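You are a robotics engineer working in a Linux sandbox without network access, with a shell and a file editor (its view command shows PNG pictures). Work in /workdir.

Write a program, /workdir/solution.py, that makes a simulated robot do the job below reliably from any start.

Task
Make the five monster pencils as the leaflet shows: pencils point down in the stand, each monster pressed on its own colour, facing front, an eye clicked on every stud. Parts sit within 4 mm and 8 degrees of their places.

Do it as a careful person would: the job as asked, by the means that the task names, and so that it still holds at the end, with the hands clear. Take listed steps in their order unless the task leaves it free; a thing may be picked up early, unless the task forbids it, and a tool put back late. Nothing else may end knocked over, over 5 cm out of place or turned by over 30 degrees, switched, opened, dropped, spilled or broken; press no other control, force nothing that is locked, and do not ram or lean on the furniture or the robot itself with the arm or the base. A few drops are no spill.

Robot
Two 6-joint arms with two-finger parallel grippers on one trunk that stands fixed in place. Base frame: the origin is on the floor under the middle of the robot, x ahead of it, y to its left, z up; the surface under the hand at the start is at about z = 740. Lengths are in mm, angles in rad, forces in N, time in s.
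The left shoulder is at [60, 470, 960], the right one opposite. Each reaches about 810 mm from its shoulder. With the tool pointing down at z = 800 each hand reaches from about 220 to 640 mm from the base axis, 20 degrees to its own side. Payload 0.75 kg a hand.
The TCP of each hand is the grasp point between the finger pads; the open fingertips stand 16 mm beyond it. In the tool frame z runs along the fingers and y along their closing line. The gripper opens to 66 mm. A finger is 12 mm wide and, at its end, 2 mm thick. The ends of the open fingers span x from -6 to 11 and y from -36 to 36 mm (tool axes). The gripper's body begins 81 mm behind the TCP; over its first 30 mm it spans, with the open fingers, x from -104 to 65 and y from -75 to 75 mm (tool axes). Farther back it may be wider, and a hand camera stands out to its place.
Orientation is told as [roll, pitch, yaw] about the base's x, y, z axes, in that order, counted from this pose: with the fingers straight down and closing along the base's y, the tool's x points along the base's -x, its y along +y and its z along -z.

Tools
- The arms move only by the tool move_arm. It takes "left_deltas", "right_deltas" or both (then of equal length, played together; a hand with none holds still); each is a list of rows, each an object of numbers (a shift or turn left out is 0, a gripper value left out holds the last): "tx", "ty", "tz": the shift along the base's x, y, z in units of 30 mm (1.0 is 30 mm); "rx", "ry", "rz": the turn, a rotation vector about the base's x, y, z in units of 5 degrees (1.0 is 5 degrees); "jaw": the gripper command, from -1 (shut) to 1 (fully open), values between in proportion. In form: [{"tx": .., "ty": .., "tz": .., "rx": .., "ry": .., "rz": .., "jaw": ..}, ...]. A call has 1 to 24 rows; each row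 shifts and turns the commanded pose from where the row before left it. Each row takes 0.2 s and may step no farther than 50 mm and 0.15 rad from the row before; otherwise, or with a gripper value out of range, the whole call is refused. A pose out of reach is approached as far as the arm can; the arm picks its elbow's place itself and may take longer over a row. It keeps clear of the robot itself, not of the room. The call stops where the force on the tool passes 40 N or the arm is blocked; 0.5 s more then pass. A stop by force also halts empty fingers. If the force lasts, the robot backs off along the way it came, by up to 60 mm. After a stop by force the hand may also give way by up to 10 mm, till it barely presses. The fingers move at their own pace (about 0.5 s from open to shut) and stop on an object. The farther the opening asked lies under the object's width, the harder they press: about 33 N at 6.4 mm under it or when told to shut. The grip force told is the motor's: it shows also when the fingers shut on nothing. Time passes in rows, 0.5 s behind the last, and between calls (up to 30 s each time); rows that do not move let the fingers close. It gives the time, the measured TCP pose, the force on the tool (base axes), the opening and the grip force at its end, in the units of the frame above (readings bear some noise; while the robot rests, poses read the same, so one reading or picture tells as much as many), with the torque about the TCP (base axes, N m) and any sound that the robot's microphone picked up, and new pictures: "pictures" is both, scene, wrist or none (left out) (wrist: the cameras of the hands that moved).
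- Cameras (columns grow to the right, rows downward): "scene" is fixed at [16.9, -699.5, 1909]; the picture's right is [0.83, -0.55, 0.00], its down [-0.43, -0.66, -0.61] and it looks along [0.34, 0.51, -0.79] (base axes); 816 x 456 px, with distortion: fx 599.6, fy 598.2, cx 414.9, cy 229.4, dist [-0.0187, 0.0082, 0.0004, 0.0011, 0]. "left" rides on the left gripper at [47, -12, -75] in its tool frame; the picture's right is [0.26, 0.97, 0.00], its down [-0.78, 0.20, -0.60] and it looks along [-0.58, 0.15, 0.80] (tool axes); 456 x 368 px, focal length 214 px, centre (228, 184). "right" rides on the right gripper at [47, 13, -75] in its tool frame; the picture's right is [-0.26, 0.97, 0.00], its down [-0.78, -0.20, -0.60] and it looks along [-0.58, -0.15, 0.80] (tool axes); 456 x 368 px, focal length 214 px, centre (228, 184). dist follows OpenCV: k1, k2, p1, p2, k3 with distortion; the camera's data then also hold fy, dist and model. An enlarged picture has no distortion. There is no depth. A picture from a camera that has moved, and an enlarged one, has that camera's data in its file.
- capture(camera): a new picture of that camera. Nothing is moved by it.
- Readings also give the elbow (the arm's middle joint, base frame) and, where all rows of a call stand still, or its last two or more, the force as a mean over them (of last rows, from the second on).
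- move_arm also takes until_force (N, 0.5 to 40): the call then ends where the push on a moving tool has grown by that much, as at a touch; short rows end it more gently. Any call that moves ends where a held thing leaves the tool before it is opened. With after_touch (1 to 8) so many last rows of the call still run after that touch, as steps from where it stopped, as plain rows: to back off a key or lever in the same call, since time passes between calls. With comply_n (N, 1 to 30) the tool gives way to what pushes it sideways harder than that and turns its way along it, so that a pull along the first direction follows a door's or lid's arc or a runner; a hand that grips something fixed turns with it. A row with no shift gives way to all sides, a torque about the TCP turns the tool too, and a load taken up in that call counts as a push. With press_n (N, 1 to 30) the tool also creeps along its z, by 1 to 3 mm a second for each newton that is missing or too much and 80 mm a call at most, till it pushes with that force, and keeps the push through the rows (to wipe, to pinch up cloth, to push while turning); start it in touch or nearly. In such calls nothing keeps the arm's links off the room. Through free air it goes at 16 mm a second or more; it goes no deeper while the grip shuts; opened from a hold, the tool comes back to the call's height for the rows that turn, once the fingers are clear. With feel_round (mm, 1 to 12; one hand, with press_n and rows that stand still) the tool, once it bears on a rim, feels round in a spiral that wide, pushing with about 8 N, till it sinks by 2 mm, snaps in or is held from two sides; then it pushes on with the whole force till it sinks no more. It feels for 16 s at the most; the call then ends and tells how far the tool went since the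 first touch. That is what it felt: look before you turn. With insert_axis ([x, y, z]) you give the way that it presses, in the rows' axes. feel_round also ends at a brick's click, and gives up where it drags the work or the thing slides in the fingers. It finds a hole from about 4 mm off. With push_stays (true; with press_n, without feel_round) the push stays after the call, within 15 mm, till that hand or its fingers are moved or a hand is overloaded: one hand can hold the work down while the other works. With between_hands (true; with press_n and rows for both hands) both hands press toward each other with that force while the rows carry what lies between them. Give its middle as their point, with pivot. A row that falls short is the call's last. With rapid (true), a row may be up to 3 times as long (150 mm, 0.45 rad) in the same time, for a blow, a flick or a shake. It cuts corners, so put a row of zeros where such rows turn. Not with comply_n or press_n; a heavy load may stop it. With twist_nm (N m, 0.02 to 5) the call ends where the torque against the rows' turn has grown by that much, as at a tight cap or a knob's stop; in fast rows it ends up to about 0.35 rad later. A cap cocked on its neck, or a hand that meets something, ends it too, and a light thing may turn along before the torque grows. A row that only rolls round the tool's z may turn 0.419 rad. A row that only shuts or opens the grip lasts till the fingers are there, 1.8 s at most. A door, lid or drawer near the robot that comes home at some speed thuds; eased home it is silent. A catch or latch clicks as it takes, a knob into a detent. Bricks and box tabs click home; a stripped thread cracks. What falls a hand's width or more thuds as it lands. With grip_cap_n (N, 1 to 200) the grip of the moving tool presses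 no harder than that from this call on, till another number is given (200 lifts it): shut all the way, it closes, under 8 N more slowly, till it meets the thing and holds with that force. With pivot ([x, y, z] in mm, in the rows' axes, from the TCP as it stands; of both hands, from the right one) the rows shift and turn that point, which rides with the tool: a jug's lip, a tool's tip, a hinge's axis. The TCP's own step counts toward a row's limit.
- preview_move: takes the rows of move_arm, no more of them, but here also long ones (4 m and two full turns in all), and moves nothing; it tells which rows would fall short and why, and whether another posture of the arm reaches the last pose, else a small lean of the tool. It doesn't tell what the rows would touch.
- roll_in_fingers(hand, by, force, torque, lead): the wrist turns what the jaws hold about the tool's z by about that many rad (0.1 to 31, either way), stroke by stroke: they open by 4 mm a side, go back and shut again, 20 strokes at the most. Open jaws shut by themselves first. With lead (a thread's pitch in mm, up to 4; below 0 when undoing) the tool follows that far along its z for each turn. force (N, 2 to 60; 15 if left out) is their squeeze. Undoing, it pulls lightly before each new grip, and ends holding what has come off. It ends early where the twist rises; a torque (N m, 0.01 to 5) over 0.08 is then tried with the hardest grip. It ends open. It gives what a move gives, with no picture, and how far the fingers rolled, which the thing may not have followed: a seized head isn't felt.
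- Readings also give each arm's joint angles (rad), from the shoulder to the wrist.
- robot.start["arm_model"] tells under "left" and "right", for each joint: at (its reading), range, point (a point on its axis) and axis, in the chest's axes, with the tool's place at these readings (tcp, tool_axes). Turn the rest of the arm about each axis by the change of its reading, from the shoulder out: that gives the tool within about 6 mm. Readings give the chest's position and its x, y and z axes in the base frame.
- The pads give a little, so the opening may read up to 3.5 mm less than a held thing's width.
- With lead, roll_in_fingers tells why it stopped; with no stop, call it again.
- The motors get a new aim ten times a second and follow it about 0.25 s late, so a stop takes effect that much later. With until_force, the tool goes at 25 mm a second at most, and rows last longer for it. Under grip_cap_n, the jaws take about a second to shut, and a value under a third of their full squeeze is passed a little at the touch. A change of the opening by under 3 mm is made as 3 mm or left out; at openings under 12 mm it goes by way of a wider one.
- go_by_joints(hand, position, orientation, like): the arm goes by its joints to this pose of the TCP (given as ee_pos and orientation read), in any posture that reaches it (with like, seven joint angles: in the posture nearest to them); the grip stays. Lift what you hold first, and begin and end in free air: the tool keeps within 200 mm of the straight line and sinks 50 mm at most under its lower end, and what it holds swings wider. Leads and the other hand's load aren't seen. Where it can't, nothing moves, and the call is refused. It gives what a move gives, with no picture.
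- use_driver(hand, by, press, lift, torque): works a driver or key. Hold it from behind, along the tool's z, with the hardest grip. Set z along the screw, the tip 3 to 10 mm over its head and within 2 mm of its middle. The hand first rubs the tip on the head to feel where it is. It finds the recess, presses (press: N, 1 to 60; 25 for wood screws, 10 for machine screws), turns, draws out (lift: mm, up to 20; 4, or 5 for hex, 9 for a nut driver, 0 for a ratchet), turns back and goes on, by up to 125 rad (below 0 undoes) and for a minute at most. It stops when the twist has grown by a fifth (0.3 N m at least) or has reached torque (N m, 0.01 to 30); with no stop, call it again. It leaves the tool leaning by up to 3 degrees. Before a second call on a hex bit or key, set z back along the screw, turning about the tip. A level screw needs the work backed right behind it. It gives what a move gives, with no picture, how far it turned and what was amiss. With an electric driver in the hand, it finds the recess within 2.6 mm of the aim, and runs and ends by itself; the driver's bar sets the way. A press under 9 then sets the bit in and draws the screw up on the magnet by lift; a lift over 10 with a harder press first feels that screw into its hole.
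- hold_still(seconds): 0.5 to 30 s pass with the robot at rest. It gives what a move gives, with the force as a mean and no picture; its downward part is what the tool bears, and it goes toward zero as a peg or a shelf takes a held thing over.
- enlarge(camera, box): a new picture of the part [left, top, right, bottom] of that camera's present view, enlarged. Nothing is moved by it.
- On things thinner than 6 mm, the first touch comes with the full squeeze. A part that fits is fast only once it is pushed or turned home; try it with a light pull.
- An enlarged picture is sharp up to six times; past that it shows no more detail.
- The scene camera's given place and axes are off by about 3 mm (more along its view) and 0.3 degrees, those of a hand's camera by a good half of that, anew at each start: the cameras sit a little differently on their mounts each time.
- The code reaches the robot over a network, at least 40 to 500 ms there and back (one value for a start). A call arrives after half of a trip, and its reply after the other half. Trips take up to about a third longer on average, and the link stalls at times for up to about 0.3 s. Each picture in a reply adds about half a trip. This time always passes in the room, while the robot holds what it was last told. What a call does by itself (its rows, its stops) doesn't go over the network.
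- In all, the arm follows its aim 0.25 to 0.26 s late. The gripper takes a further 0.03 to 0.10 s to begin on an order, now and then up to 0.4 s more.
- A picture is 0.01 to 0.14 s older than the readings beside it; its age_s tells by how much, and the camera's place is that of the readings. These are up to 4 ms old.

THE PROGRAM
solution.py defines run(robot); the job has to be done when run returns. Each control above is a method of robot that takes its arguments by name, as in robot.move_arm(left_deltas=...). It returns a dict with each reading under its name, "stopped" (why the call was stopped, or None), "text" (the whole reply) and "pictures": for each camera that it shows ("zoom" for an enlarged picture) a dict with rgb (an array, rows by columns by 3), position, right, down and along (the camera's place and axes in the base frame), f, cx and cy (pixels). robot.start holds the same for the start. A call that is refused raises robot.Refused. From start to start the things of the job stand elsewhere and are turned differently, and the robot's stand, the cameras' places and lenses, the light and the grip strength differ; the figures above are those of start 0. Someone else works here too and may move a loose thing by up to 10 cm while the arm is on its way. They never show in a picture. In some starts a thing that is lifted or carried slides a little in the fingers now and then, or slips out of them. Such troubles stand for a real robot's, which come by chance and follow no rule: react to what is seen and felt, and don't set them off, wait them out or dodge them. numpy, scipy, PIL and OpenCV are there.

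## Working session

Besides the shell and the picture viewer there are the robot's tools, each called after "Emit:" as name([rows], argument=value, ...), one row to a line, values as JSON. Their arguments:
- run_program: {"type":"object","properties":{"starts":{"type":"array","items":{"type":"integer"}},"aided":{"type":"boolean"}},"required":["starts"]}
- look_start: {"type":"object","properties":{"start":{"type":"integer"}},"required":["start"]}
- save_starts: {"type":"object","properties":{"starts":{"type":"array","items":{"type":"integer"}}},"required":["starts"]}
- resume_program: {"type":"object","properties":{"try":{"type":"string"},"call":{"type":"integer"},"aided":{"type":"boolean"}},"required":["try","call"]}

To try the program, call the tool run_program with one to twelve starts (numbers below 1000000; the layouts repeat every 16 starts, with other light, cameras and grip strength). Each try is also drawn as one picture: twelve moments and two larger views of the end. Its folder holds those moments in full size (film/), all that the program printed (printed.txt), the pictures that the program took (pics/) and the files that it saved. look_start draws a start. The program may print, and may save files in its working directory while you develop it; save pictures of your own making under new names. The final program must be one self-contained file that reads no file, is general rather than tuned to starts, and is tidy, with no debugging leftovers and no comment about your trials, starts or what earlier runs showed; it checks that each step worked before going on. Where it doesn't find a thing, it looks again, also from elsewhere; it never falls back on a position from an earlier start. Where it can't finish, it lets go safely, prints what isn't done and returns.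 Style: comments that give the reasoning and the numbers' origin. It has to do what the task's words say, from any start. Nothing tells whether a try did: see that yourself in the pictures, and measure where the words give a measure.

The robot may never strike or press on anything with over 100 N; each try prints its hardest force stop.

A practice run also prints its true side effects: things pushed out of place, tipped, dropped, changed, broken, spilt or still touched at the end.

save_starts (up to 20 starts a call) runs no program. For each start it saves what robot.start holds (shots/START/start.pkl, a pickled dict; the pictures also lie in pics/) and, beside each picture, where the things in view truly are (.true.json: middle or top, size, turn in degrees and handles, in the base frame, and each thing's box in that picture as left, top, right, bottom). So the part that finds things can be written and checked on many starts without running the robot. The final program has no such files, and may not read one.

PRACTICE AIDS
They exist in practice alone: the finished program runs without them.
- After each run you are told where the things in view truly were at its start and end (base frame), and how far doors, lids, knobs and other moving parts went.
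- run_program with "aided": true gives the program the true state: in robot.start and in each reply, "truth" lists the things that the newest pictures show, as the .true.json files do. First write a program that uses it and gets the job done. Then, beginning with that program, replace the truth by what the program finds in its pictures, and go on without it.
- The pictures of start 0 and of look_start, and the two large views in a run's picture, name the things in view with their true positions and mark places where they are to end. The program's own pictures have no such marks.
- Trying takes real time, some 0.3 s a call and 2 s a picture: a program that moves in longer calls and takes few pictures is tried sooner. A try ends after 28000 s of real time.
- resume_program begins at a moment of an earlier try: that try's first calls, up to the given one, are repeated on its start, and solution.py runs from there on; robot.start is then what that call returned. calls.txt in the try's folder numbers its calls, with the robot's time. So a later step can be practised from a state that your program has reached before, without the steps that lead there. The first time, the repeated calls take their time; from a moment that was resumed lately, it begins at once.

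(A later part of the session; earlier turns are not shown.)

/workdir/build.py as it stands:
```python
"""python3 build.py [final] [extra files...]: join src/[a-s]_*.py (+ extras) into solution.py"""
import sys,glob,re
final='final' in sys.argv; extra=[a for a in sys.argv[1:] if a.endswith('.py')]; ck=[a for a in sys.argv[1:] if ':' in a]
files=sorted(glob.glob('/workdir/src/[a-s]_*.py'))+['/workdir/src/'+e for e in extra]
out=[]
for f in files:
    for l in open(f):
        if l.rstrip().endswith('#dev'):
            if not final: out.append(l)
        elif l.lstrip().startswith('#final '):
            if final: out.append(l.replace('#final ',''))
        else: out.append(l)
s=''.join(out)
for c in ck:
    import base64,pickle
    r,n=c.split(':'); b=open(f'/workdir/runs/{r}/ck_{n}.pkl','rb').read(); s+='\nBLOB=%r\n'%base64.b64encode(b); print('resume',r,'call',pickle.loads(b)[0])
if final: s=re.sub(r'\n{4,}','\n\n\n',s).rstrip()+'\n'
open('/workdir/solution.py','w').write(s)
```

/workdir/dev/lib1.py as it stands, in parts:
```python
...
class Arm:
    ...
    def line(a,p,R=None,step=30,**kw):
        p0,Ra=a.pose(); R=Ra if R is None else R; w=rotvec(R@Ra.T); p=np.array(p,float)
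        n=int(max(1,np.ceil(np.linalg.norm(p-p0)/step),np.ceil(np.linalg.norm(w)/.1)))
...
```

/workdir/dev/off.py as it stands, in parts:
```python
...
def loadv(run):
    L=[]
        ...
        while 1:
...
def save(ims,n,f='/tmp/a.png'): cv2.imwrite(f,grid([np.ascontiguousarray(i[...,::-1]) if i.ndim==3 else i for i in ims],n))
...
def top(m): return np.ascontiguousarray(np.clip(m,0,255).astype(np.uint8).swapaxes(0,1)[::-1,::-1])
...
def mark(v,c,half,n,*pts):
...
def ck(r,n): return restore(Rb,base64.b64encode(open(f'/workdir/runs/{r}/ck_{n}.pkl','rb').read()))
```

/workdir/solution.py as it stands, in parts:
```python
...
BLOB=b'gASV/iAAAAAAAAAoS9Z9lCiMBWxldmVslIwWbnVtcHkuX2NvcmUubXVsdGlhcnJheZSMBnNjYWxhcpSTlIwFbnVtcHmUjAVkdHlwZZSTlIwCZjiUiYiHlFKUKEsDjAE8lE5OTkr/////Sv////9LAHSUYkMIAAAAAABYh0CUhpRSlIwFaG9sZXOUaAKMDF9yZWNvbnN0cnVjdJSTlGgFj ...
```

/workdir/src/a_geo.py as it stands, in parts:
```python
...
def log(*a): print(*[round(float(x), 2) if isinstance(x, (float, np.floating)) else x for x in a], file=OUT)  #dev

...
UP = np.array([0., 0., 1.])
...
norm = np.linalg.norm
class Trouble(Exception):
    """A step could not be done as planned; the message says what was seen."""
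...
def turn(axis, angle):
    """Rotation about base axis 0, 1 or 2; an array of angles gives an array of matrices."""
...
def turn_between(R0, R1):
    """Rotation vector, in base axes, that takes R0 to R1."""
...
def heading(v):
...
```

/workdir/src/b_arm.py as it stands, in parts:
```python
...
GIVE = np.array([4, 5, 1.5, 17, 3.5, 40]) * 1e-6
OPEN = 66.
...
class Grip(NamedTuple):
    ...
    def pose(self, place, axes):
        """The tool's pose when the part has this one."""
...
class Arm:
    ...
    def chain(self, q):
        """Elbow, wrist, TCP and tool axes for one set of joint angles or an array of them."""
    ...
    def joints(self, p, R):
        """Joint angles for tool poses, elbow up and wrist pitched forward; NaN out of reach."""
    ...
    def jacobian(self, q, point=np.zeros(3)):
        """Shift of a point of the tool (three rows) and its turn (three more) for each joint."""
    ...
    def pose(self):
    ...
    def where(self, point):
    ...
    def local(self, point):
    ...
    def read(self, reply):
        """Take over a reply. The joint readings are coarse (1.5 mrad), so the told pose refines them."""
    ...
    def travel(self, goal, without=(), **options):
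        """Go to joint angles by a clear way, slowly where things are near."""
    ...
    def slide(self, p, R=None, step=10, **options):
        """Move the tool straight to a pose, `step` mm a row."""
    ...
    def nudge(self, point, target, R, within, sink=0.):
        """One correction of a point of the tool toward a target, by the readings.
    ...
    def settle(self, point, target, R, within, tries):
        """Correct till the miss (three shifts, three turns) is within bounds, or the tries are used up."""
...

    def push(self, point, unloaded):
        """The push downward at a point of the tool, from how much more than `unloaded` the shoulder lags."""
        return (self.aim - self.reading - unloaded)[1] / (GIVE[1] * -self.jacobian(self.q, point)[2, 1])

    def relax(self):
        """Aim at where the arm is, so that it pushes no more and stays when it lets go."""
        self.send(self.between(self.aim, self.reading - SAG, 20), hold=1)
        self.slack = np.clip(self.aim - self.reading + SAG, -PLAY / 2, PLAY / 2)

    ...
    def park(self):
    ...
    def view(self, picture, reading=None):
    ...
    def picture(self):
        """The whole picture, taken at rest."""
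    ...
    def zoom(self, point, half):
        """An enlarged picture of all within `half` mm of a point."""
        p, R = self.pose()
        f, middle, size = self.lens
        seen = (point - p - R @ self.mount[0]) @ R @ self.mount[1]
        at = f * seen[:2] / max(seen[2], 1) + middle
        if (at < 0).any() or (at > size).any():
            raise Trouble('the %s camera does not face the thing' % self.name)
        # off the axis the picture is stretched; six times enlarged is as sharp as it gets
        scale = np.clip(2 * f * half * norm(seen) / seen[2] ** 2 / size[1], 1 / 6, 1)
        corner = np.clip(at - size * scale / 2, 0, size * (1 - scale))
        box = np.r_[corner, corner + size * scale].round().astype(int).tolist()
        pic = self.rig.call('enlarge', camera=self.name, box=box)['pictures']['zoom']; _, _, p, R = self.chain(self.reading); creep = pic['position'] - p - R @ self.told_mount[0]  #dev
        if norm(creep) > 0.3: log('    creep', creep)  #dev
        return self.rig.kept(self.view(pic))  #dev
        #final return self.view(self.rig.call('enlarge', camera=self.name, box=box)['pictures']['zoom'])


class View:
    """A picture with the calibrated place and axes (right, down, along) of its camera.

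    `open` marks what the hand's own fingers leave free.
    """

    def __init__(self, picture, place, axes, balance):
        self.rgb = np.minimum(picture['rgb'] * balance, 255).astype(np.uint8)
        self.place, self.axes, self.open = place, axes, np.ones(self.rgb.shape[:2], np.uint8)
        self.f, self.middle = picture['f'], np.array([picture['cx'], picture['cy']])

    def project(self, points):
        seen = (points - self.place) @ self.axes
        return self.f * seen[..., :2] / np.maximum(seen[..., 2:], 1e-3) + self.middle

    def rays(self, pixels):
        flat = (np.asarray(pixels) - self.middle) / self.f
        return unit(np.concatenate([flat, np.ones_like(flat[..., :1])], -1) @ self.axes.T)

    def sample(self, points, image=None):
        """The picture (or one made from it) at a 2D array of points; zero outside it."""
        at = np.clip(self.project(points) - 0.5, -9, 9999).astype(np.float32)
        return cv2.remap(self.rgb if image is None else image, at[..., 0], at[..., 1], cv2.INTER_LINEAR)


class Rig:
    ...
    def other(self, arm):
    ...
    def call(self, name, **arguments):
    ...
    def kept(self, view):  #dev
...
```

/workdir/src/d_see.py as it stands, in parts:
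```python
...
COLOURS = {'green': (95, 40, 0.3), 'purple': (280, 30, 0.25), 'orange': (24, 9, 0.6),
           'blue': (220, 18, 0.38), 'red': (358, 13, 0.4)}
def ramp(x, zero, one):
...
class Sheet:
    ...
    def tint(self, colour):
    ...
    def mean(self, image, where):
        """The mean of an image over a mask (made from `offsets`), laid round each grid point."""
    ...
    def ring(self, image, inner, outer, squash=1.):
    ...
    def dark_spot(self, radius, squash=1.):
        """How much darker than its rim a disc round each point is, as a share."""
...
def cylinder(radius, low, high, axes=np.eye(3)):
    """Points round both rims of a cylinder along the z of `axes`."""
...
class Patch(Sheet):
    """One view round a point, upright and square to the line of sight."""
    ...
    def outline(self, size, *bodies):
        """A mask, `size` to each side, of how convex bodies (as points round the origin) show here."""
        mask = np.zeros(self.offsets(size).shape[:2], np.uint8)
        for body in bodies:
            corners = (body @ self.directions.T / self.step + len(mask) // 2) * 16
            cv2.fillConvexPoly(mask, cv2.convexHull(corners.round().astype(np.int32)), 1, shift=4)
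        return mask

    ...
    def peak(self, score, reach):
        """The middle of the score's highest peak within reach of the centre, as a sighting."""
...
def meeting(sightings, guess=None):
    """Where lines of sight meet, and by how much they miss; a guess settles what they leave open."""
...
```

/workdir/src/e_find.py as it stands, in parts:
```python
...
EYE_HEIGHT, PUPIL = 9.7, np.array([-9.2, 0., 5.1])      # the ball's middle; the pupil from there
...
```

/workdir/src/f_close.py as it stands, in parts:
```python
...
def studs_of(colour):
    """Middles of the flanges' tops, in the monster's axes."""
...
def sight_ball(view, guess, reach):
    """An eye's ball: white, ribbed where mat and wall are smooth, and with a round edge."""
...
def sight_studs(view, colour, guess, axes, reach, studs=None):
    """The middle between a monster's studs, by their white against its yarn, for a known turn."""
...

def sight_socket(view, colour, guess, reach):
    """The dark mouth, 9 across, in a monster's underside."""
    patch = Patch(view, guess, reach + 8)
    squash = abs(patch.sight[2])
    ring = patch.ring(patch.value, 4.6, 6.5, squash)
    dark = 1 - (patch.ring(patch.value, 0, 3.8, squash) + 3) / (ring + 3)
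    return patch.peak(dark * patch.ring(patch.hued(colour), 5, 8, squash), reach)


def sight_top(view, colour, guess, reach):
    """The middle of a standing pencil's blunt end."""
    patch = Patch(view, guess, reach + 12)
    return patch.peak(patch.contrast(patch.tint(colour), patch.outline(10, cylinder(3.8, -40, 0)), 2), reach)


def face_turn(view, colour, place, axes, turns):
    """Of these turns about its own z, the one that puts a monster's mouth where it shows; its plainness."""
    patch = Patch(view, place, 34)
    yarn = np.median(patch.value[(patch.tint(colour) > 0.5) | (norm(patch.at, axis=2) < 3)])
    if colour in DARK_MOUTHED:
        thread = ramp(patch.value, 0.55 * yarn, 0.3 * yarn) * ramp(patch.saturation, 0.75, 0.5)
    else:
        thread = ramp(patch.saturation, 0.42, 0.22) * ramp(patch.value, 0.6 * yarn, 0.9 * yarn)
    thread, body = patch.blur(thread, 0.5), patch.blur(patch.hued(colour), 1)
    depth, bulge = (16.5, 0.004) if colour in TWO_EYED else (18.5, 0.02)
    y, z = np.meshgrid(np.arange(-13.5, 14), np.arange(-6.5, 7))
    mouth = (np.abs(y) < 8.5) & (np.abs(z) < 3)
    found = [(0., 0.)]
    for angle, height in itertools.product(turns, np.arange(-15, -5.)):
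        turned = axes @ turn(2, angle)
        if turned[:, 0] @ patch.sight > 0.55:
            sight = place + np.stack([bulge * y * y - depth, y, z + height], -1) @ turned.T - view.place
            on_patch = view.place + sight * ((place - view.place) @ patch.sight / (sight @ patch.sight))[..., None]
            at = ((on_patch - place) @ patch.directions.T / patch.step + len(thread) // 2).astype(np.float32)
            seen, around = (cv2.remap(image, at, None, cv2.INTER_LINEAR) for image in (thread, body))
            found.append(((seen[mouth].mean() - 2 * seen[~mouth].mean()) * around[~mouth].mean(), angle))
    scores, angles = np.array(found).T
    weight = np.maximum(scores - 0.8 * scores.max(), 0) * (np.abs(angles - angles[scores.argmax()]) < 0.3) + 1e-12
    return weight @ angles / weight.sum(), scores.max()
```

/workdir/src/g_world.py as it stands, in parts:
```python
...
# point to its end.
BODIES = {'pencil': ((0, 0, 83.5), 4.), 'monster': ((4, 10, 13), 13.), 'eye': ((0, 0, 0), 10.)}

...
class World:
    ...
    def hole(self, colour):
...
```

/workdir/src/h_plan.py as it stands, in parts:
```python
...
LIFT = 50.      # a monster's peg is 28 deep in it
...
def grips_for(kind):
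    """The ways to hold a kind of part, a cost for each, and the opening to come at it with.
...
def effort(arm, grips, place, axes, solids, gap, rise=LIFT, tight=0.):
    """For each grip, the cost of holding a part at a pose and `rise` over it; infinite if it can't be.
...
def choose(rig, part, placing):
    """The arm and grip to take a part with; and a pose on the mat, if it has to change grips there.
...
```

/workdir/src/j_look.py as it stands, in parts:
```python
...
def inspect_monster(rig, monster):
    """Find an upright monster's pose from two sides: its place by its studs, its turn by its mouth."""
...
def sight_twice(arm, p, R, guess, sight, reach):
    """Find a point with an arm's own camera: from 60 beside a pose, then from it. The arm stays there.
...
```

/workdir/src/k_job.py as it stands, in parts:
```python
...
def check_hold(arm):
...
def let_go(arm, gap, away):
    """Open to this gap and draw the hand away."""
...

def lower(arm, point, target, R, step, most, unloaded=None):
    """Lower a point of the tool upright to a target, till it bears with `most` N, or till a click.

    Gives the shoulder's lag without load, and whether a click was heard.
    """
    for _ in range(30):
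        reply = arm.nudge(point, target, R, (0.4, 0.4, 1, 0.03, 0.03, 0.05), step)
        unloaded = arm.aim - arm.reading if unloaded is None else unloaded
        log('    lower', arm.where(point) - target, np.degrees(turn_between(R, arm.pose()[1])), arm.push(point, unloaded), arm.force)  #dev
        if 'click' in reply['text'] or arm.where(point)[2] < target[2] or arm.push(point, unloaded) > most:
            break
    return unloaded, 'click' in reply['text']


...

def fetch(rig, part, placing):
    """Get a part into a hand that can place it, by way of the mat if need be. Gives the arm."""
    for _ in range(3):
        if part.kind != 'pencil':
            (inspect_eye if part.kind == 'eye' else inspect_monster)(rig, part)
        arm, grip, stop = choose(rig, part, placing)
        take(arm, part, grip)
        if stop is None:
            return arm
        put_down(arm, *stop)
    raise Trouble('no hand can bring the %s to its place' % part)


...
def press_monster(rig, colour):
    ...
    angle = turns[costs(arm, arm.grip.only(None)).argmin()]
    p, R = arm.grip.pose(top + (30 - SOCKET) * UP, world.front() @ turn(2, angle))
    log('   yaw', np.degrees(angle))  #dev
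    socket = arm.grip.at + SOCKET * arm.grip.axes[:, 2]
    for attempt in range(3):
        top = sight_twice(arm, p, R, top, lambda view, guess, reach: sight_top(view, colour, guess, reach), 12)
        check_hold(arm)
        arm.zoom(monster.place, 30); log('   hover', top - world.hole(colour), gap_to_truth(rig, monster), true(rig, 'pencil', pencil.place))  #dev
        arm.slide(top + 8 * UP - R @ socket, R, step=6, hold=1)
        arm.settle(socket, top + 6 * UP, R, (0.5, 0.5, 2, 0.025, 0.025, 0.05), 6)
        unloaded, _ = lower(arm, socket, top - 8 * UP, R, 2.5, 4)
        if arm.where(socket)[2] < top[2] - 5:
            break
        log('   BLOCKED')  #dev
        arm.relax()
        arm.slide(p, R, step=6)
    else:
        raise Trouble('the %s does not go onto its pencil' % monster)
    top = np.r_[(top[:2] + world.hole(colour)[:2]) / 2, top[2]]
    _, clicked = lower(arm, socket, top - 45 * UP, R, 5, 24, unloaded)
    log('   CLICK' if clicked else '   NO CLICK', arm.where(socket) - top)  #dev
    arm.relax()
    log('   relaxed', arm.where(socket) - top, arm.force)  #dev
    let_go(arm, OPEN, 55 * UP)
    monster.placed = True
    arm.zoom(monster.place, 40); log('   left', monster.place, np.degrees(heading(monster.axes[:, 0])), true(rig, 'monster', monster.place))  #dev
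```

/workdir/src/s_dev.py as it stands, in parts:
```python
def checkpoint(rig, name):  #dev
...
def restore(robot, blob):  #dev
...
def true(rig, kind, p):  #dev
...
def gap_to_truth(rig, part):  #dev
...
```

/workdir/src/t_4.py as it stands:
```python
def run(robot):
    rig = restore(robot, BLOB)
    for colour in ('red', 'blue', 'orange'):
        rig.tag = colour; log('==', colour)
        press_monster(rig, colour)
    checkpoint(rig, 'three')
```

View /tmp/a.png

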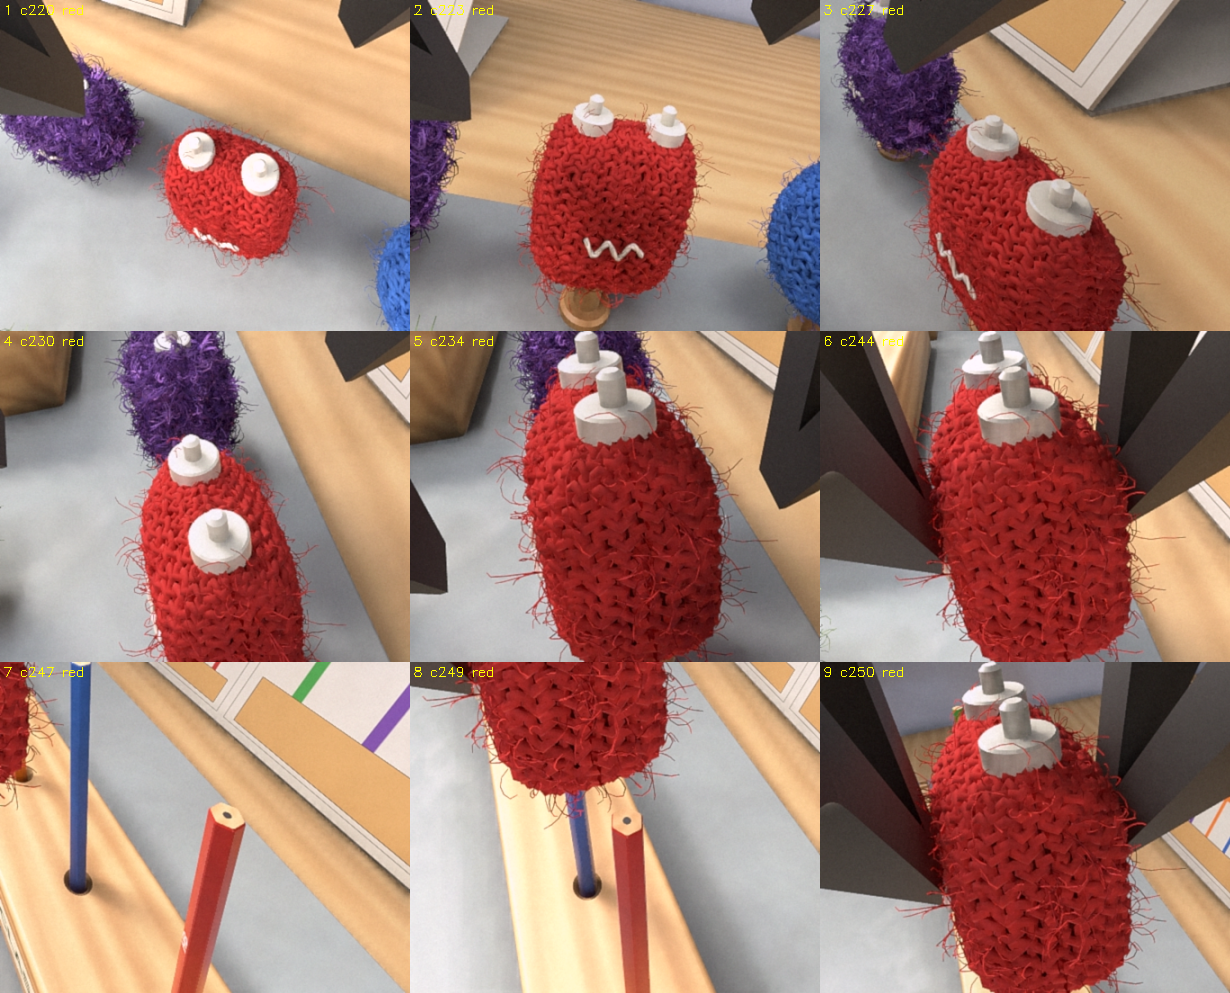

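```bash
cd /workdir; cat > /tmp/ed.py <<'E'
def sub(f,a,b,cnt=1):
    f='/workdir/src/'+f; s=open(f).read(); assert a in s,(f,a[:60]); open(f,'w').write(s.replace(a,b,cnt))
def between(f,a,b,new):
    f='/workdir/src/'+f; s=open(f).read(); i=s.index(a); j=s.index(b,i) if b else len(s); open(f,'w').write(s[:i]+new+s[j:])
def add(f,t): open('/workdir/src/'+f,'a').write(t)
E
cp /tmp/ed.py dev/ed.py; python3 - <<'E'
exec(open('/workdir/dev/ed.py').read())
sub('d_see.py','''            corners = (body @ self.directions.T / self.step + len(mask) // 2) * 16
''','''            nearer = 1 / (1 + body @ self.sight / norm(self.centre - self.view.place))
            corners = (nearer[:, None] * body @ self.directions.T / self.step + len(mask) // 2) * 16
''')
between('f_close.py','def sight_socket(','def face_turn(','''def sight_top(view, colour, guess, reach):
    """A standing pencil's blunt end: the lead, 2 across, in bare wood, with the painted shaft under it."""
    patch = Patch(view, guess, reach + 12)
    squash = abs(patch.sight[2])
    end = patch.outline(12, cylinder(3.8, 0, 0))
    shaft = patch.mean(patch.tint(colour), patch.outline(12, cylinder(2.8, -14, 0)) > end)
    wood = ramp(patch.ring(patch.saturation, 1.5, 2.8, squash), 0.62, 0.5)
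    return patch.peak(np.sqrt(np.maximum(patch.dark_spot(1.1, squash), 0)) * wood * shaft, reach)


''')
between('b_arm.py',"        pic = self.rig.call('enlarge'","\n\nclass View",'''        picture = self.rig.call('enlarge', camera=self.name, box=box)['pictures']['zoom']
        view, (_, _, p, R) = self.view(picture), self.chain(self.reading)
        view.place += picture['position'] - p - R @ self.told_mount[0]      # the arm creeps on after a move
        self.rig.kept(view)  #dev
        return view
''')
sub('g_world.py',"'monster': ((4, 10, 13), 13.)","'monster': ((4, 10, 9), 13.)")
sub('g_world.py',"'eye': ((0, 0, 0), 10.)","'eye': ((0, 0, 0), 9.5)")
sub('k_job.py',"'click' in reply['text']","'snap' in reply['text']",2)
add('k_job.py','''def press_eye(rig, eye, colour, index):
    world, monster = rig.world, rig.world.monsters[colour]
    stud = monster.place + monster.axes @ studs_of(colour)[index]
    axes, solids = turn(2, heading(monster.axes[:, 0])), world.solids([eye])
    arm = fetch(rig, eye, lambda arm, grips: effort(arm, grips, stud + EYE_HEIGHT * UP, axes, solids, 18, 30, 1.5))
    p, R = arm.grip.pose(stud + (EYE_HEIGHT + 24) * UP, axes)
    free = [s * [1, 1, 0] - studs_of(colour)[index] * [1, 1, 0] for s in studs_of(colour)[index:]]

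    def sight(view, guess, reach):
        rough = sight_studs(view, colour, guess, axes, reach, free)
        return sight_studs(view, colour, rough.point, axes, 3, [np.zeros(3)])

    for attempt in range(3):
        stud = sight_twice(arm, p, R, stud, sight, 16)
        check_hold(arm)
        ball = sight_ball(arm.zoom(eye.place, 26), eye.place, 6)
        log('   held ball', arm.local(ball.point) - arm.grip.at, ball.score, gap_to_truth(rig, eye), true(rig, 'monster', monster.place), 'stud', stud)  #dev
        socket = arm.local(ball.point) - EYE_HEIGHT * arm.grip.axes[:, 2]
        arm.slide(stud + 12 * UP - R @ socket, R, step=6, hold=1)
        arm.settle(socket, stud + 10 * UP, R, (0.4, 0.4, 2, 0.03, 0.03, 0.04), 6)
        arm.zoom(stud + 10 * UP, 26); log('   above', arm.where(socket) - stud, gap_to_truth(rig, eye))  #dev
        unloaded, clicked = lower(arm, socket, stud - 8 * UP, R, 2, 5)
        arm.zoom(stud + 10 * UP, 26)  #dev
        if clicked or arm.where(socket)[2] < stud[2] + 3.5:
            break
        log('   BLOCKED')  #dev
        arm.relax()
        arm.slide(p, R, step=6)
    else:
        raise Trouble('the eye does not go onto its stud')
    if not clicked:
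        _, clicked = lower(arm, socket, stud - 8 * UP, R, 4, 18, unloaded)
    log('   CLICK' if clicked else '   NO CLICK', arm.where(socket) - stud)  #dev
    arm.relax()
    log('   relaxed', arm.where(socket) - stud, arm.force, arm.gap)  #dev
    let_go(arm, arm.gap + 5, 40 * UP)
    eye.placed = True
    monster.place = monster.place + (eye.place - EYE_HEIGHT * UP - monster.place - monster.axes @ studs_of(colour)[index]) * [1, 1, 0]
    arm.zoom(monster.place + 20 * UP, 40); log('   left', gap_to_truth(rig, eye), true(rig, 'monster', monster.place), true(rig, 'eye', eye.place))  #dev


''')
open('/workdir/src/t_4.py','w').write('''def run(robot):
    rig = restore(robot, BLOB); w = rig.world
    for colour in ('red', 'blue', 'orange'):
        rig.tag = colour; log('==', colour)
        press_monster(rig, colour)
    checkpoint(rig, 'three')
    for colour, k in (('blue', 0), ('red', 0), ('red', 1)):
        rig.tag = colour + str(k); log('==', rig.tag)
        press_eye(rig, max([e for e in w.eyes if not e.placed], key=lambda e: e.place[0] - 0.2 * abs(e.place[1] + 220)), colour, k)
''')
E
python3 build.py t_4.py 023_start7:pencils; cat > /tmp/c.py <<'E'
exec(open('/workdir/dev/off.py').read())
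V=loadv('027_start7'); ims=[]; g=np.array([424,-109,928.]); S=[]
for v in V[6:8]:
    s=sight_top(v,'red',g,12); S.append(s); print(s.score); ims.append(mark(v,s.point,12,200,(s.point,3.8)))
print(meeting(S))
g=np.array([517,-276.4,812]);S=[]
for v in V[0:5]:
    s=sight_studs(v,'red',g,turn(2,np.radians(5)),12); S.append(s); print(s.score); ims.append(mark(v,s.point,24,200,*[(s.point+turn(2,np.radians(5))@[0,y,0],6) for y in (-11.5,11.5)]))
print(meeting(S[:2]),meeting(S[2:4]),meeting(S[2:5]))
save(ims,7)
E
python3 /tmp/c.py
```

```text
resume 023_start7 call 214
0.6687938
0.6416542
(array([ 430.4, -108.3,  929.4]), np.float64(0.17857803648157905))
0.72327864
0.52223545
0.6199715
0.73625827
0.6139373
(array([ 516.4, -276.7,  812.8]), np.float64(0.06310388557683388)) (array([ 516.5, -276.4,  812.8]), np.float64(0.2871520069644775)) (array([ 516.4, -276.5,  813.1]), np.float64(0.3302274645870608))
```

View /tmp/a.png

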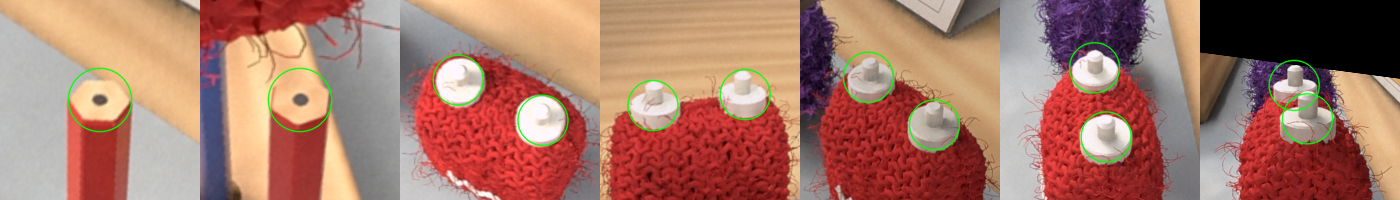

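Emit:
resume_program(try="023_start7", call=214, aided=true)

```text
start 7: the program crashed; ended at 973 s after 188 calls; force stops 0; side effects: mp monster orange is still touched; picture: runs/028_start7/film.png
truly, at the start (base frame, mm): class pencil middle [407.0, 347.0, 767.0], turned -90.0 degrees; class pencil middle [407.0, 233.0, 767.0], turned -90.0 degrees; class pencil middle [407.0, 385.0, 767.0], turned -90.0 degrees; class pencil middle [407.0, 309.0, 767.0], turned -90.0 degrees; class pencil middle [407.0, 271.0, 767.0], turned -90.0 degrees; knitted monster middle [430.0, -242.0, 792.0], turned -81.0 degrees; snap-on eye middle [332.0, -108.0, 758.0], turned 106.0 degrees; knitted monster middle [515.0, -205.0, 792.0], turned -90.0 degrees; snap-on eye middle [332.0, -172.0, 758.0], turned -107.0 degrees; snap-on eye middle [332.0, -223.0, 758.0], turned -126.0 degrees; knitted monster middle [430.0, -317.0, 792.0], turned -93.0 degrees; snap-on eye middle [336.0, -296.0, 758.0], turned -109.0 degrees; snap-on eye middle [277.0, -145.0, 758.0], turned -126.0 degrees; knitted monster middle [515.0, -355.0, 792.0], turned -104.0 degrees; snap-on eye middle [277.0, -199.0, 758.0], turned -50.0 degrees; knitted monster middle [515.0, -280.0, 792.0], turned -85.0 degrees
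truly, at the end (base frame, mm): class pencil middle [427.0, 151.0, 842.0], turned -91.0 degrees; class pencil middle [423.0, 87.0, 842.0], turned -90.0 degrees; class pencil middle [421.0, 19.0, 842.0], turned -90.0 degrees; class pencil middle [425.0, -43.0, 842.0], turned -121.0 degrees; class pencil middle [425.0, -110.0, 842.0], turned -109.0 degrees; knitted monster middle [429.0, -242.0, 792.0], turned -81.0 degrees; snap-on eye middle [331.0, -108.0, 758.0], turned 105.0 degrees; knitted monster middle [514.0, -205.0, 792.0], turned -90.0 degrees; snap-on eye middle [331.0, -172.0, 758.0], turned -107.0 degrees; snap-on eye middle [331.0, -223.0, 758.0], turned -126.0 degrees; knitted monster middle [424.0, 20.0, 988.0], turned -91.0 degrees; snap-on eye middle [335.0, -296.0, 758.0], turned -109.0 degrees; snap-on eye middle [276.0, -145.0, 758.0], turned -126.0 degrees; knitted monster middle [428.0, -40.0, 929.0], turned -85.0 degrees; snap-on eye middle [276.0, -199.0, 758.0], turned -50.0 degrees; knitted monster middle [428.0, -107.0, 929.0], turned -84.0 degrees
Traceback (most recent call last):
  File "solution.py", line 1543, in run
    press_monster(rig, colour)
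    ~~~~~~~~~~~~~^^^^^^^^^^^^^
  File "solution.py", line 1457, in press_monster
    raise Trouble('the %s does not go onto its pencil' % monster)
<run_path>.Trouble: the orange monster does not go onto its pencil
```

```bash
cd /workdir; grep -v -E "travel|face" runs/028_start7/o.txt | cut -c1-170
```

```text
== red
   monster [ 515.8 -277.   790.9] 2.39 scores 0.52 0.48 0.3 miss 0.24
  choose red monster right az 90.0 tilt 28.0 slant 0.0 cost 1.04 1.04 None
   twice [ 516.6 -276.6  812.8] dz -0.1 miss 0.1 scores 0.61 0.69
   settle right 0 [ 0.7 -0.1  0.6] [-0.1 -0.4 -0.3]
   settle right 5 [1.3 0.3 0.4] [-1.4 -0.1  0.2]
   gripped red monster 30.8 [-0.4 -1.4 -0.2] [-0.6 -0.9 -0.2] ('T', array([ 2.6,  3.4, -1.2]), -1, 0)
    lift [-1.  -0.1  0.4] [ 0.2  0.2 -0.3] [10.2  2.1 -5.4]
    lift [-1.  -0.4  3.5] [ 0.2  0.4 -0.6] [ 4.6  2.2 -6.3]
    lift [-0.4 -0.3 11.3] [ 0.2  0.2 -0.7] [ 3.7  1.1 -5.7]
    lift [-0.4 -0.3 15.1] [ 0.3 -0.  -0.5] [ 7.7  3.  -7.4]
    lift [-0.4 -0.3 22.8] [ 0.5 -0.  -0.6] [ 0.8  0.3 -6. ]
    lift [ 1.5  0.4 33.8] [ 0.4 -0.6 -1.5] [ 7.1  2.1 -4.5]
   lifted [ 2.2 -0.2 50.6] ('T', array([ 1.8,  3.1, -1.6]), -1, 1)
   yaw 0.0
   twice [ 430.8 -107.6  928.3] dz 0.28 miss 0.14 scores 0.68 0.66
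   hover [  6.8   1.4 125.3] ('T', array([ 0.4,  3.6, -1.4]), 0, 1) ([427.0, -111.0, 842.0], -20.0, 2)
   settle right 3 [-0.1 -0.1  0.9] [-0.  -0.3 -0.4]
    lower [ 0.3  0.2 13.1] [0.1 0.2 0.3] 0.0 [-6.3 -3.4  0.2]
    lower [ 0.1  0.1 10.5] [-0.1  0.5  0.3] -0.18 [-5.2 -3.5 -0.1]
    lower [0.3 0.3 9.6] [-0.1  0.5  0.2] 1.05 [-2.3 -1.9  1.7]
    lower [-0.3  0.2  5.1] [-0.4  0.9  0.7] -0.87 [-6.7 -4.8  0.3]
    lower [-0.4  0.   2.7] [-0.6  1.   1. ] -0.92 [-8.7 -4.3 -1.2]
    lower [-0.1  0.2  0.6] [-0.8  1.1  1.5] -1.65 [-9.2 -5.8 -1.7]
    lower [ 0.2  0.3 -0.5] [-0.9  1.   1.7] -1.04 [-4.8 -3.9  0.1]
    lower [ 1.9  0.3 32. ] [-1.2  1.7  2.1] -0.52 [-3.2 -1.5  0.4]
    lower [-1.2 -1.  25.6] [-1.7  2.6  3.1] -1.52 [-5.7 -3.8 -0.6]
    lower [-1.1 -0.8 24.1] [-1.8  2.6  3.2] 0.89 [-5.3 -3.4  0.5]
    lower [-1.  -0.6 20.6] [-1.8  2.5  4. ] 2.05 [-3.6 -2.1  2.3]
    lower [ 0.9  0.4 18.8] [-1.9  2.5  4. ] 2.37 [-8.2 -5.5  2.3]
    lower [ 1.6  1.5 18.1] [-1.8  2.6  4. ] 4.29 [-7.1 -5.1  4.9]
    lower [ 1.5  2.  17.8] [-1.6  2.8  3.9] 7.48 [-4.2 -1.4  8.4]
    >> 272 heard: snap
    lower [ 0.9  1.8 17. ] [-1.7  2.9  4.3] 10.11 [-5.  -1.4 10. ]
   CLICK [  0.9   1.8 -28. ]
   relaxed [ -0.2   0.5 -25.5] [-3.8 -1.8 -4. ]
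   left [ 428.9 -106.9  929.8] 4.74 ([428.0, -108.0, 929.0], 6.0, 3)
== blue
   monster [ 516.7 -351.7  791.3] -14.98 scores 0.95 0.5 0.37 miss 0.52
  choose blue monster right az 90.0 tilt 28.0 slant 0.0 cost 1.05 1.05 None
   twice [ 516.6 -352.1  813.2] dz -0.1 miss 0.04 scores 0.7 0.74
   settle right 1 [ 1.  -0.4  1.1] [ 0.  -0.2  0.2]
   settle right 4 [-0.   0.   0.3] [-0.7  0.   0.2]
   gripped blue monster 37.6 [-0.2  0.  -0.3] [-0.4 -0.4  0.1] ('T', array([ 2.6,  2.9, -0.8]), -2, 0)
    lift [-0.7  0.1  0.4] [ 0.1  0.1 -0.8] [12.9  1.  -7.1]
    lift [-0.5  0.   5.6] [ 0.1  0.2 -1.2] [ 5.   1.4 -7.1]
    lift [-0.3 -0.  13.4] [ 0.  -0.2 -0.6] [ 6.2  0.  -6. ]
    lift [-0.2 -0.  20. ] [ 0.1 -0.2 -1. ] [ 6.6  0.2 -5.7]
    lift [-0.8  0.1 25.3] [ 0.1 -0.  -1.2] [ 2.7  1.1 -5.9]
    lift [-0.9 -0.5 32.1] [ 0.   0.  -1.7] [ 0.7  1.6 -5.6]
   lifted [ 3.6  0.4 52.5] ('T', array([ 2.2,  3.3, -1.2]), -2, 1)
   yaw 0.0
   twice [428.  -39.5 928.8] dz 0.79 miss 0.13 scores 0.66 0.59
   hover [  4.    3.5 125.8] ('T', array([ 0.9,  3.1, -1.4]), -2, 1) ([425.0, -44.0, 842.0], -31.0, 2)
   settle right 2 [ 0.3 -0.2  0.3] [ 0.2 -0.1  0.2]
    lower [-0.2  0.2 10.7] [-0.4 -0.   0.1] 0.0 [-2.8 -2.4  2.1]
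    lower [0.6 0.6 9.4] [-0.4 -0.2  0.2] 0.79 [2.4 0.6 3.8]
    lower [ 0.4 -0.8  4.1] [-1.   0.2  0.1] -0.44 [-4.1 -4.9  0.3]
    lower [-0.7 -0.   3.6] [-1.   0.3  0.2] 0.92 [-0.8 -2.4  0.9]
    lower [-0.5  0.  -1.8] [-1.4  0.5  0.5] -1.82 [-9.2 -7.6 -1.6]
    lower [ 0.2  0.6 32. ] [-1.9  0.9  0.8] -0.45 [-3.5 -3.   0.3]
    lower [-0.8 -0.8 27.2] [-2.5  1.3  1.2] 0.02 [-3.  -4.   0.7]
    lower [-0.8 -1.2 23.2] [-2.8  1.4  1.4] 0.67 [-6.1 -7.1  0.2]
    lower [-0.  -0.6 18.5] [-3.   1.3  2.2] -0.21 [-8.5 -7.3 -1.5]
    lower [-0.7  0.9 18.3] [-2.8  1.5  2.2] 2.02 [-6.9 -7.4  0.9]
    lower [ 1.4  2.5 17.6] [-2.8  1.3  2.4] 1.86 [-8.2 -7.7  2.6]
    lower [ 1.   2.5 17.2] [-3.   1.3  2.2] 4.96 [-1.8 -1.1  9.1]
    >> 329 heard: snap
    lower [ 0.3  1.6 16.2] [-3.2  1.4  2.6] 8.01 [-3.  -2.3 10. ]
   CLICK [  0.3   1.6 -28.8]
   relaxed [  0.4   0.  -24.2] [-6.1 -5.6 -2.4]
   left [427.3 -39.6 931.6] 3.07 ([429.0, -40.0, 929.0], 4.0, 3)
== orange
   monster [ 431.1 -314.3  791. ] -3.34 scores 0.72 0.48 0.12 miss 0.03
  choose orange monster right az 90.0 tilt 34.0 slant 0.0 cost 1.14 1.14 None
   twice [ 431.5 -313.1  812.1] dz -0.98 miss 0.15 scores 0.44 0.66
   settle right 0 [ 1.1  1.3 -0.6] [ 0.2 -0.   0. ]
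   settle right 3 [-0.   0.2  0.7] [0.1 0.1 0.1]
   gripped orange monster 30.0 [-0.5  0.  -0.5] [-1.  -0.9 -0.3] ('T', array([ 2.5,  3.9, -1.9]), 1, 0)
    lift [-1.3  0.1  4. ] [-0.1  0.2 -0.3] [ 7.4  1.  -7.9]
    lift [-1.5  0.2  8.2] [-0.1  0.3 -0.4] [ 5.   2.1 -8.3]
    lift [-0.8  0.1 15.7] [-0.2  0.4 -0.9] [ 2.5  1.1 -7.1]
    lift [-1.   0.2 19.6] [-0.2  0.1 -0.6] [ 4.3  0.4 -8.9]
    lift [-0.5  0.2 26.8] [-0.  -0.  -0.8] [ 1.7  1.2 -7.4]
   lifted [ 3.1 -0.6 52.1] ('T', array([ 2.6,  4.3, -1.9]), 0, 1)
   yaw 0.0
   twice [417.9  21.1 928.6] dz 0.63 miss 0.14 scores 0.71 0.58
   hover [ -6.1  -1.9 125.6] ('T', array([ 0.3,  4.9, -3.4]), 0, 2) ([421.0, 19.0, 842.0], 0.0, 2)
   settle right 2 [ 0.4  0.2 -0.3] [ 0.   0.2 -0.1]
    lower [ 0.   0.1 13. ] [ 0.1 -0.4  0.1] 0.0 [5.5 5.  2.4]
    lower [ 0.3  0.2 11.2] [ 0.1 -0.6  0.1] 2.01 [4.1 4.3 2.1]
    lower [-0.1  0.3 11.1] [ 0.1 -0.5  0.1] 3.33 [-4.7 -5.3 -1.4]
    lower [-0.2 -0.4 10.2] [-0.1 -0.1 -0.4] 4.33 [-8.1 -9.1 -1.5]
   BLOCKED
   twice [418.   21.2 928.7] dz 0.09 miss 0.27 scores 0.7 0.57
   hover [ -6.   -1.8 125.7] ('T', array([ 0.1,  4.8, -2.8]), 1, 2) ([421.0, 19.0, 842.0], 0.0, 2)
   settle right 1 [0.3 0.4 0.8] [ 0.   0.4 -0.1]
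    lower [-1.1  0.3 12.6] [ 0.1 -0.1 -0.3] 0.0 [1.4 1.  1.3]
    lower [ 0.3 -0.6 12. ] [-0.2 -0.5 -0.3] 2.02 [-1.  -1.5  1.9]
    lower [ 0.5  0.6 12.4] [ 0.1 -0.5 -0.4] 3.28 [0.6 1.  1.5]
    lower [ 0.  -0.1 10.8] [-0.2 -0.3 -0.5] 4.04 [-3.4 -3.5  0.7]
   BLOCKED
   twice [418.2  21.3 928.3] dz -0.47 miss 0.07 scores 0.7 0.57
   hover [ -5.8  -1.7 125.3] ('T', array([ 0.3,  4.3, -2.7]), 1, 2) ([421.0, 19.0, 842.0], 0.0, 2)
   settle right 2 [-0.4  0.2  1.7] [ 0.4  0.6 -0.1]
    lower [-0.3  0.3 12.5] [-0.2 -0.2 -0.3] 0.0 [ 1.1  0.9 -0.2]
    lower [ 0.3  0.3 12.3] [-0.2 -0.4 -0.3] 1.77 [-6.2 -5.9 -1.7]
    lower [ 0.2  0.3 12.2] [-0.2 -0.2 -0.5] 3.1 [ 1.5 -0.2  2.7]
    lower [ 0.1  0.2 11.9] [-0.3  0.1 -1. ] 4.37 [-0.8 -2.3  1.5]
   BLOCKED
```

```bash
cd /workdir; python3 - <<'E'
exec(open('/workdir/dev/ed.py').read())
between('b_arm.py','    def push(','    def relax(','''    def lag(self, point):
        """The shoulder's lag behind its aim, as a push downward at a point of the tool; friction is in it."""
        return (self.aim - self.reading)[1] / (GIVE[1] * -self.jacobian(self.q, point)[2, 1])

''')
between('k_job.py','def lower(','def fetch(','''def touch_down(arm, point, target, R, free, depth, most, aside=0.5):
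    """Lower a point of the tool through a target, to `depth` under it or till it bears with `most` N.

    Down to `free` over the target nothing can touch, so the lag there is friction alone; it goes
    lower only once it is within `aside` of the line. Gives that friction, and whether it snapped.
    """
    friction, waited = -np.inf, 0
    for _ in range(26):
        off = arm.where(point) - target
        wait = free < off[2] < free + 3 and norm(off[:2]) > aside and waited < 4
        waited += wait
        reply = arm.nudge(point, target, R, (aside, aside, 1, 0.025, 0.025, 0.03), 0.1 if wait else 2.5)
        height = arm.where(point)[2] - target[2]
        if height > free or friction == -np.inf:
            friction = max(friction, arm.lag(point))
        log('    down', arm.where(point) - target, np.degrees(turn_between(R, arm.pose()[1])), 'lag', arm.lag(point), arm.force)  #dev
        if 'snap' in reply['text'] or height < -depth or arm.lag(point) > friction + most:
            break
    return friction, 'snap' in reply['text']


def press(arm, point, target, R, friction):
    """Press on toward a target till a snap is heard, with 22 N at most, and ease off. Gives whether it was."""
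    for _ in range(24):
        reply = arm.nudge(point, target, R, (1.2, 1.2, 1, 0.015, 0.015, 0.015), 5)
        log('    press', arm.where(point) - target, np.degrees(turn_between(R, arm.pose()[1])), 'lag', arm.lag(point), arm.force)  #dev
        if 'snap' in reply['text'] or arm.lag(point) > friction + 22 or arm.force[2] > 28:
            break
    return 'snap' in reply['text']


def put_down(arm, place, axes):
    """Set the held part down on the mat and let go of it."""
    p, R = arm.grip.pose(place, axes)
    arm.rig.other(arm).park()
    arm.travel(arm.joints(p + LIFT * UP, R), hold=1)
    check_hold(arm)
    arm.slide(p + 11 * UP, R, step=8, hold=1)
    touch_down(arm, arm.grip.at, np.r_[arm.held.place[:2], place[2]], R, 4, 8, 2.5, 1.5)
    let_go(arm, min(arm.gap + 14, OPEN), (LIFT + 10) * UP)


''')
between('k_job.py',"        arm.slide(top + 8 * UP","        if arm.where(socket)[2] < top[2] - 5",'''        arm.slide(top + 12 * UP - R @ socket, R, step=6, hold=1)
        friction, _ = touch_down(arm, socket, top, R, 3, 6, 5)
''')
sub('k_job.py',"_, clicked = lower(arm, socket, top - 45 * UP, R, 5, 24, unloaded)","clicked = press(arm, socket, top, R, friction)")
between('k_job.py',"        arm.slide(stud + 12 * UP","        arm.zoom(stud + 10 * UP, 26)  #dev",'''        arm.slide(stud + 15 * UP - R @ socket, R, step=6, hold=1)
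        friction, clicked = touch_down(arm, socket, stud, R, 7, 0, 5, 0.4)
        log('   at', gap_to_truth(rig, eye))  #dev
''')
sub('k_job.py',"_, clicked = lower(arm, socket, stud - 8 * UP, R, 4, 18, unloaded)","clicked = press(arm, socket, stud, R, friction)")
open('/workdir/src/t_4.py','w').write('''def run(robot):
    rig = restore(robot, BLOB); w = rig.world
    for colour in ('red', 'blue', 'orange'):
        rig.tag = colour; log('==', colour)
        press_monster(rig, colour); checkpoint(rig, colour)
    for colour, k in (('blue', 0), ('red', 0), ('red', 1), ('orange', 0), ('orange', 1)):
        rig.tag = colour + str(k); log('==', rig.tag)
        if k == 0: inspect_monster(rig, w.monsters[colour])
        press_eye(rig, max([e for e in w.eyes if not e.placed], key=lambda e: e.place[0] - 0.2 * abs(e.place[1] + 220)), colour, k); checkpoint(rig, rig.tag)
''')
E
python3 build.py t_4.py 023_start7:pencils; cat > /tmp/c.py <<'E'
exec(open('/workdir/dev/off.py').read())
rig=ck('023_start7','pencils'); w=rig.world
for c,m in w.monsters.items(): m.place=w.hole(c)+125*UP; m.axes=np.eye(3)
for e,a in zip(sorted(w.eyes,key=lambda e:-e.place[1]),(196,-36,-17,40,-36,0,-19,20)): e.axes=turn(2,np.radians(a))
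for colour in COLOURS:
  m=w.monsters[colour]
  for k,s in enumerate(studs_of(colour)):
    eye=max([e for e in w.eyes if not e.placed], key=lambda e: e.place[0] - 0.2 * abs(e.place[1] + 220))
    stud=m.place+s; solids=w.solids([eye]); t=time.time()
    g=grips_for('eye')[0]; best=[effort(a,g,stud+EYE_HEIGHT*UP,np.eye(3),solids,18,30,1.5)+grips_for('eye')[1] for a in rig.arms]
    print(colour,k,eye.place,np.degrees(heading(eye.axes[:,0])),[ (round(b.min(),1),np.isfinite(b).sum()) for b in best])
    try: choose(rig,eye,lambda arm, grips: effort(arm, grips, stud + EYE_HEIGHT * UP, np.eye(3), solids, 18, 30, 1.5))
    except Trouble as e: print(e)
    print(time.time()-t); eye.place=stud+EYE_HEIGHT*UP; eye.placed=True
E
python3 /tmp/c.py
```

```text
resume 023_start7 call 214
green 0 [ 336.2 -217.   756.7] -36.0 [(np.float64(1.0), np.int64(207)), (np.float64(4.3), np.int64(1))]
  choose white eye right az -150.0 tilt 15.0 slant 0.0 cost 5.02 inf (array([304. , -57. , 756.7]), np.float64(-30.0))
1.964949607849121
purple 0 [ 350.2 -104.   756.7] -164.00000000000003 [(np.float64(0.7), np.int64(215)), (np.float64(2.5), np.int64(18))]
  choose white eye right az -150.0 tilt 15.0 slant 0.0 cost 4.86 inf (array([304. , -57. , 756.7]), np.float64(-30.0))
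2.1045894622802734
purple 1 [ 339.2 -292.   756.7] -19.0 [(np.float64(1.9), np.int64(94)), (np.float64(2.2), np.int64(40))]
  choose white eye right az 10.0 tilt 45.0 slant 0.0 cost 5.91 5.91 None
1.731971025466919
orange 0 [ 334.2 -168.   756.7] -17.000000000000004 [(np.float64(0.7), np.int64(160)), (np.float64(1.6), np.int64(68))]
  choose white eye right az 20.0 tilt 25.0 slant 0.0 cost 3.62 3.62 None
0.11530423164367676
orange 1 [ 281.2 -203.   756.7] 40.0 [(np.float64(2.2), np.int64(53)), (np.float64(1.8), np.int64(82))]
  choose white eye right az 40.0 tilt 15.0 slant 7.41 cost 6.02 6.02 None
1.2122104167938232
blue 0 [ 279.2 -246.   756.7] 0.0 [(np.float64(1.7), np.int64(51)), (np.float64(1.2), np.int64(143))]
  choose white eye right az 130.0 tilt 15.0 slant -3.84 cost 4.21 4.21 None
1.9843556880950928
red 0 [ 280.2 -139.   756.7] -36.0 [(np.float64(1.6), np.int64(24)), (np.float64(0.9), np.int64(201))]
  choose white eye right az -40.0 tilt 15.0 slant -3.84 cost 2.33 2.33 None
0.12098360061645508
red 1 [ 279.2 -301.   756.7] 20.0 [(np.float64(inf), np.int64(0)), (np.float64(1.8), np.int64(150))]
  choose white eye right az 170.0 tilt 15.0 slant 0.0 cost 4.3 4.3 None
1.878770112991333
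```

Emit:
resume_program(try="023_start7", call=214, aided=true)

```text
start 7: the program ran to its end; ended at 1587 s after 493 calls; force stops 0; side effects: mp eye is still touched; mp eye is still touched; picture: runs/029_start7/film.png
truly, at the start (base frame, mm): class pencil middle [407.0, 347.0, 767.0], turned -90.0 degrees; class pencil middle [407.0, 233.0, 767.0], turned -90.0 degrees; class pencil middle [407.0, 385.0, 767.0], turned -90.0 degrees; class pencil middle [407.0, 309.0, 767.0], turned -90.0 degrees; class pencil middle [407.0, 271.0, 767.0], turned -90.0 degrees; knitted monster middle [430.0, -242.0, 792.0], turned -81.0 degrees; snap-on eye middle [332.0, -108.0, 758.0], turned 106.0 degrees; knitted monster middle [515.0, -205.0, 792.0], turned -90.0 degrees; snap-on eye middle [332.0, -172.0, 758.0], turned -107.0 degrees; snap-on eye middle [332.0, -223.0, 758.0], turned -126.0 degrees; knitted monster middle [430.0, -317.0, 792.0], turned -93.0 degrees; snap-on eye middle [336.0, -296.0, 758.0], turned -109.0 degrees; snap-on eye middle [277.0, -145.0, 758.0], turned -126.0 degrees; knitted monster middle [515.0, -355.0, 792.0], turned -104.0 degrees; snap-on eye middle [277.0, -199.0, 758.0], turned -50.0 degrees; knitted monster middle [515.0, -280.0, 792.0], turned -85.0 degrees
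truly, at the end (base frame, mm): class pencil middle [426.0, 151.0, 842.0], turned -90.0 degrees; class pencil middle [423.0, 87.0, 842.0], turned -90.0 degrees; class pencil middle [426.0, 20.0, 885.0], turned -87.0 degrees; class pencil middle [426.0, -44.0, 842.0], turned -121.0 degrees; class pencil middle [348.0, -145.0, 759.0], turned -120.0 degrees; knitted monster middle [429.0, -242.0, 792.0], turned -81.0 degrees; snap-on eye middle [332.0, 62.0, 758.0], turned -112.0 degrees; knitted monster middle [513.0, -205.0, 792.0], turned -90.0 degrees; snap-on eye middle [431.0, 35.0, 1003.0], turned -82.0 degrees; snap-on eye middle [429.0, -41.0, 961.0], turned -84.0 degrees; knitted monster middle [431.0, 23.0, 972.0], turned -88.0 degrees; snap-on eye middle [238.0, -99.0, 767.0], turned -118.0 degrees; snap-on eye middle [276.0, -145.0, 758.0], turned -126.0 degrees; knitted monster middle [429.0, -42.0, 929.0], turned -88.0 degrees; snap-on eye middle [431.0, 14.0, 1004.0], turned -90.0 degrees; knitted monster middle [272.0, -104.0, 766.0], turned -118.0 degrees
```

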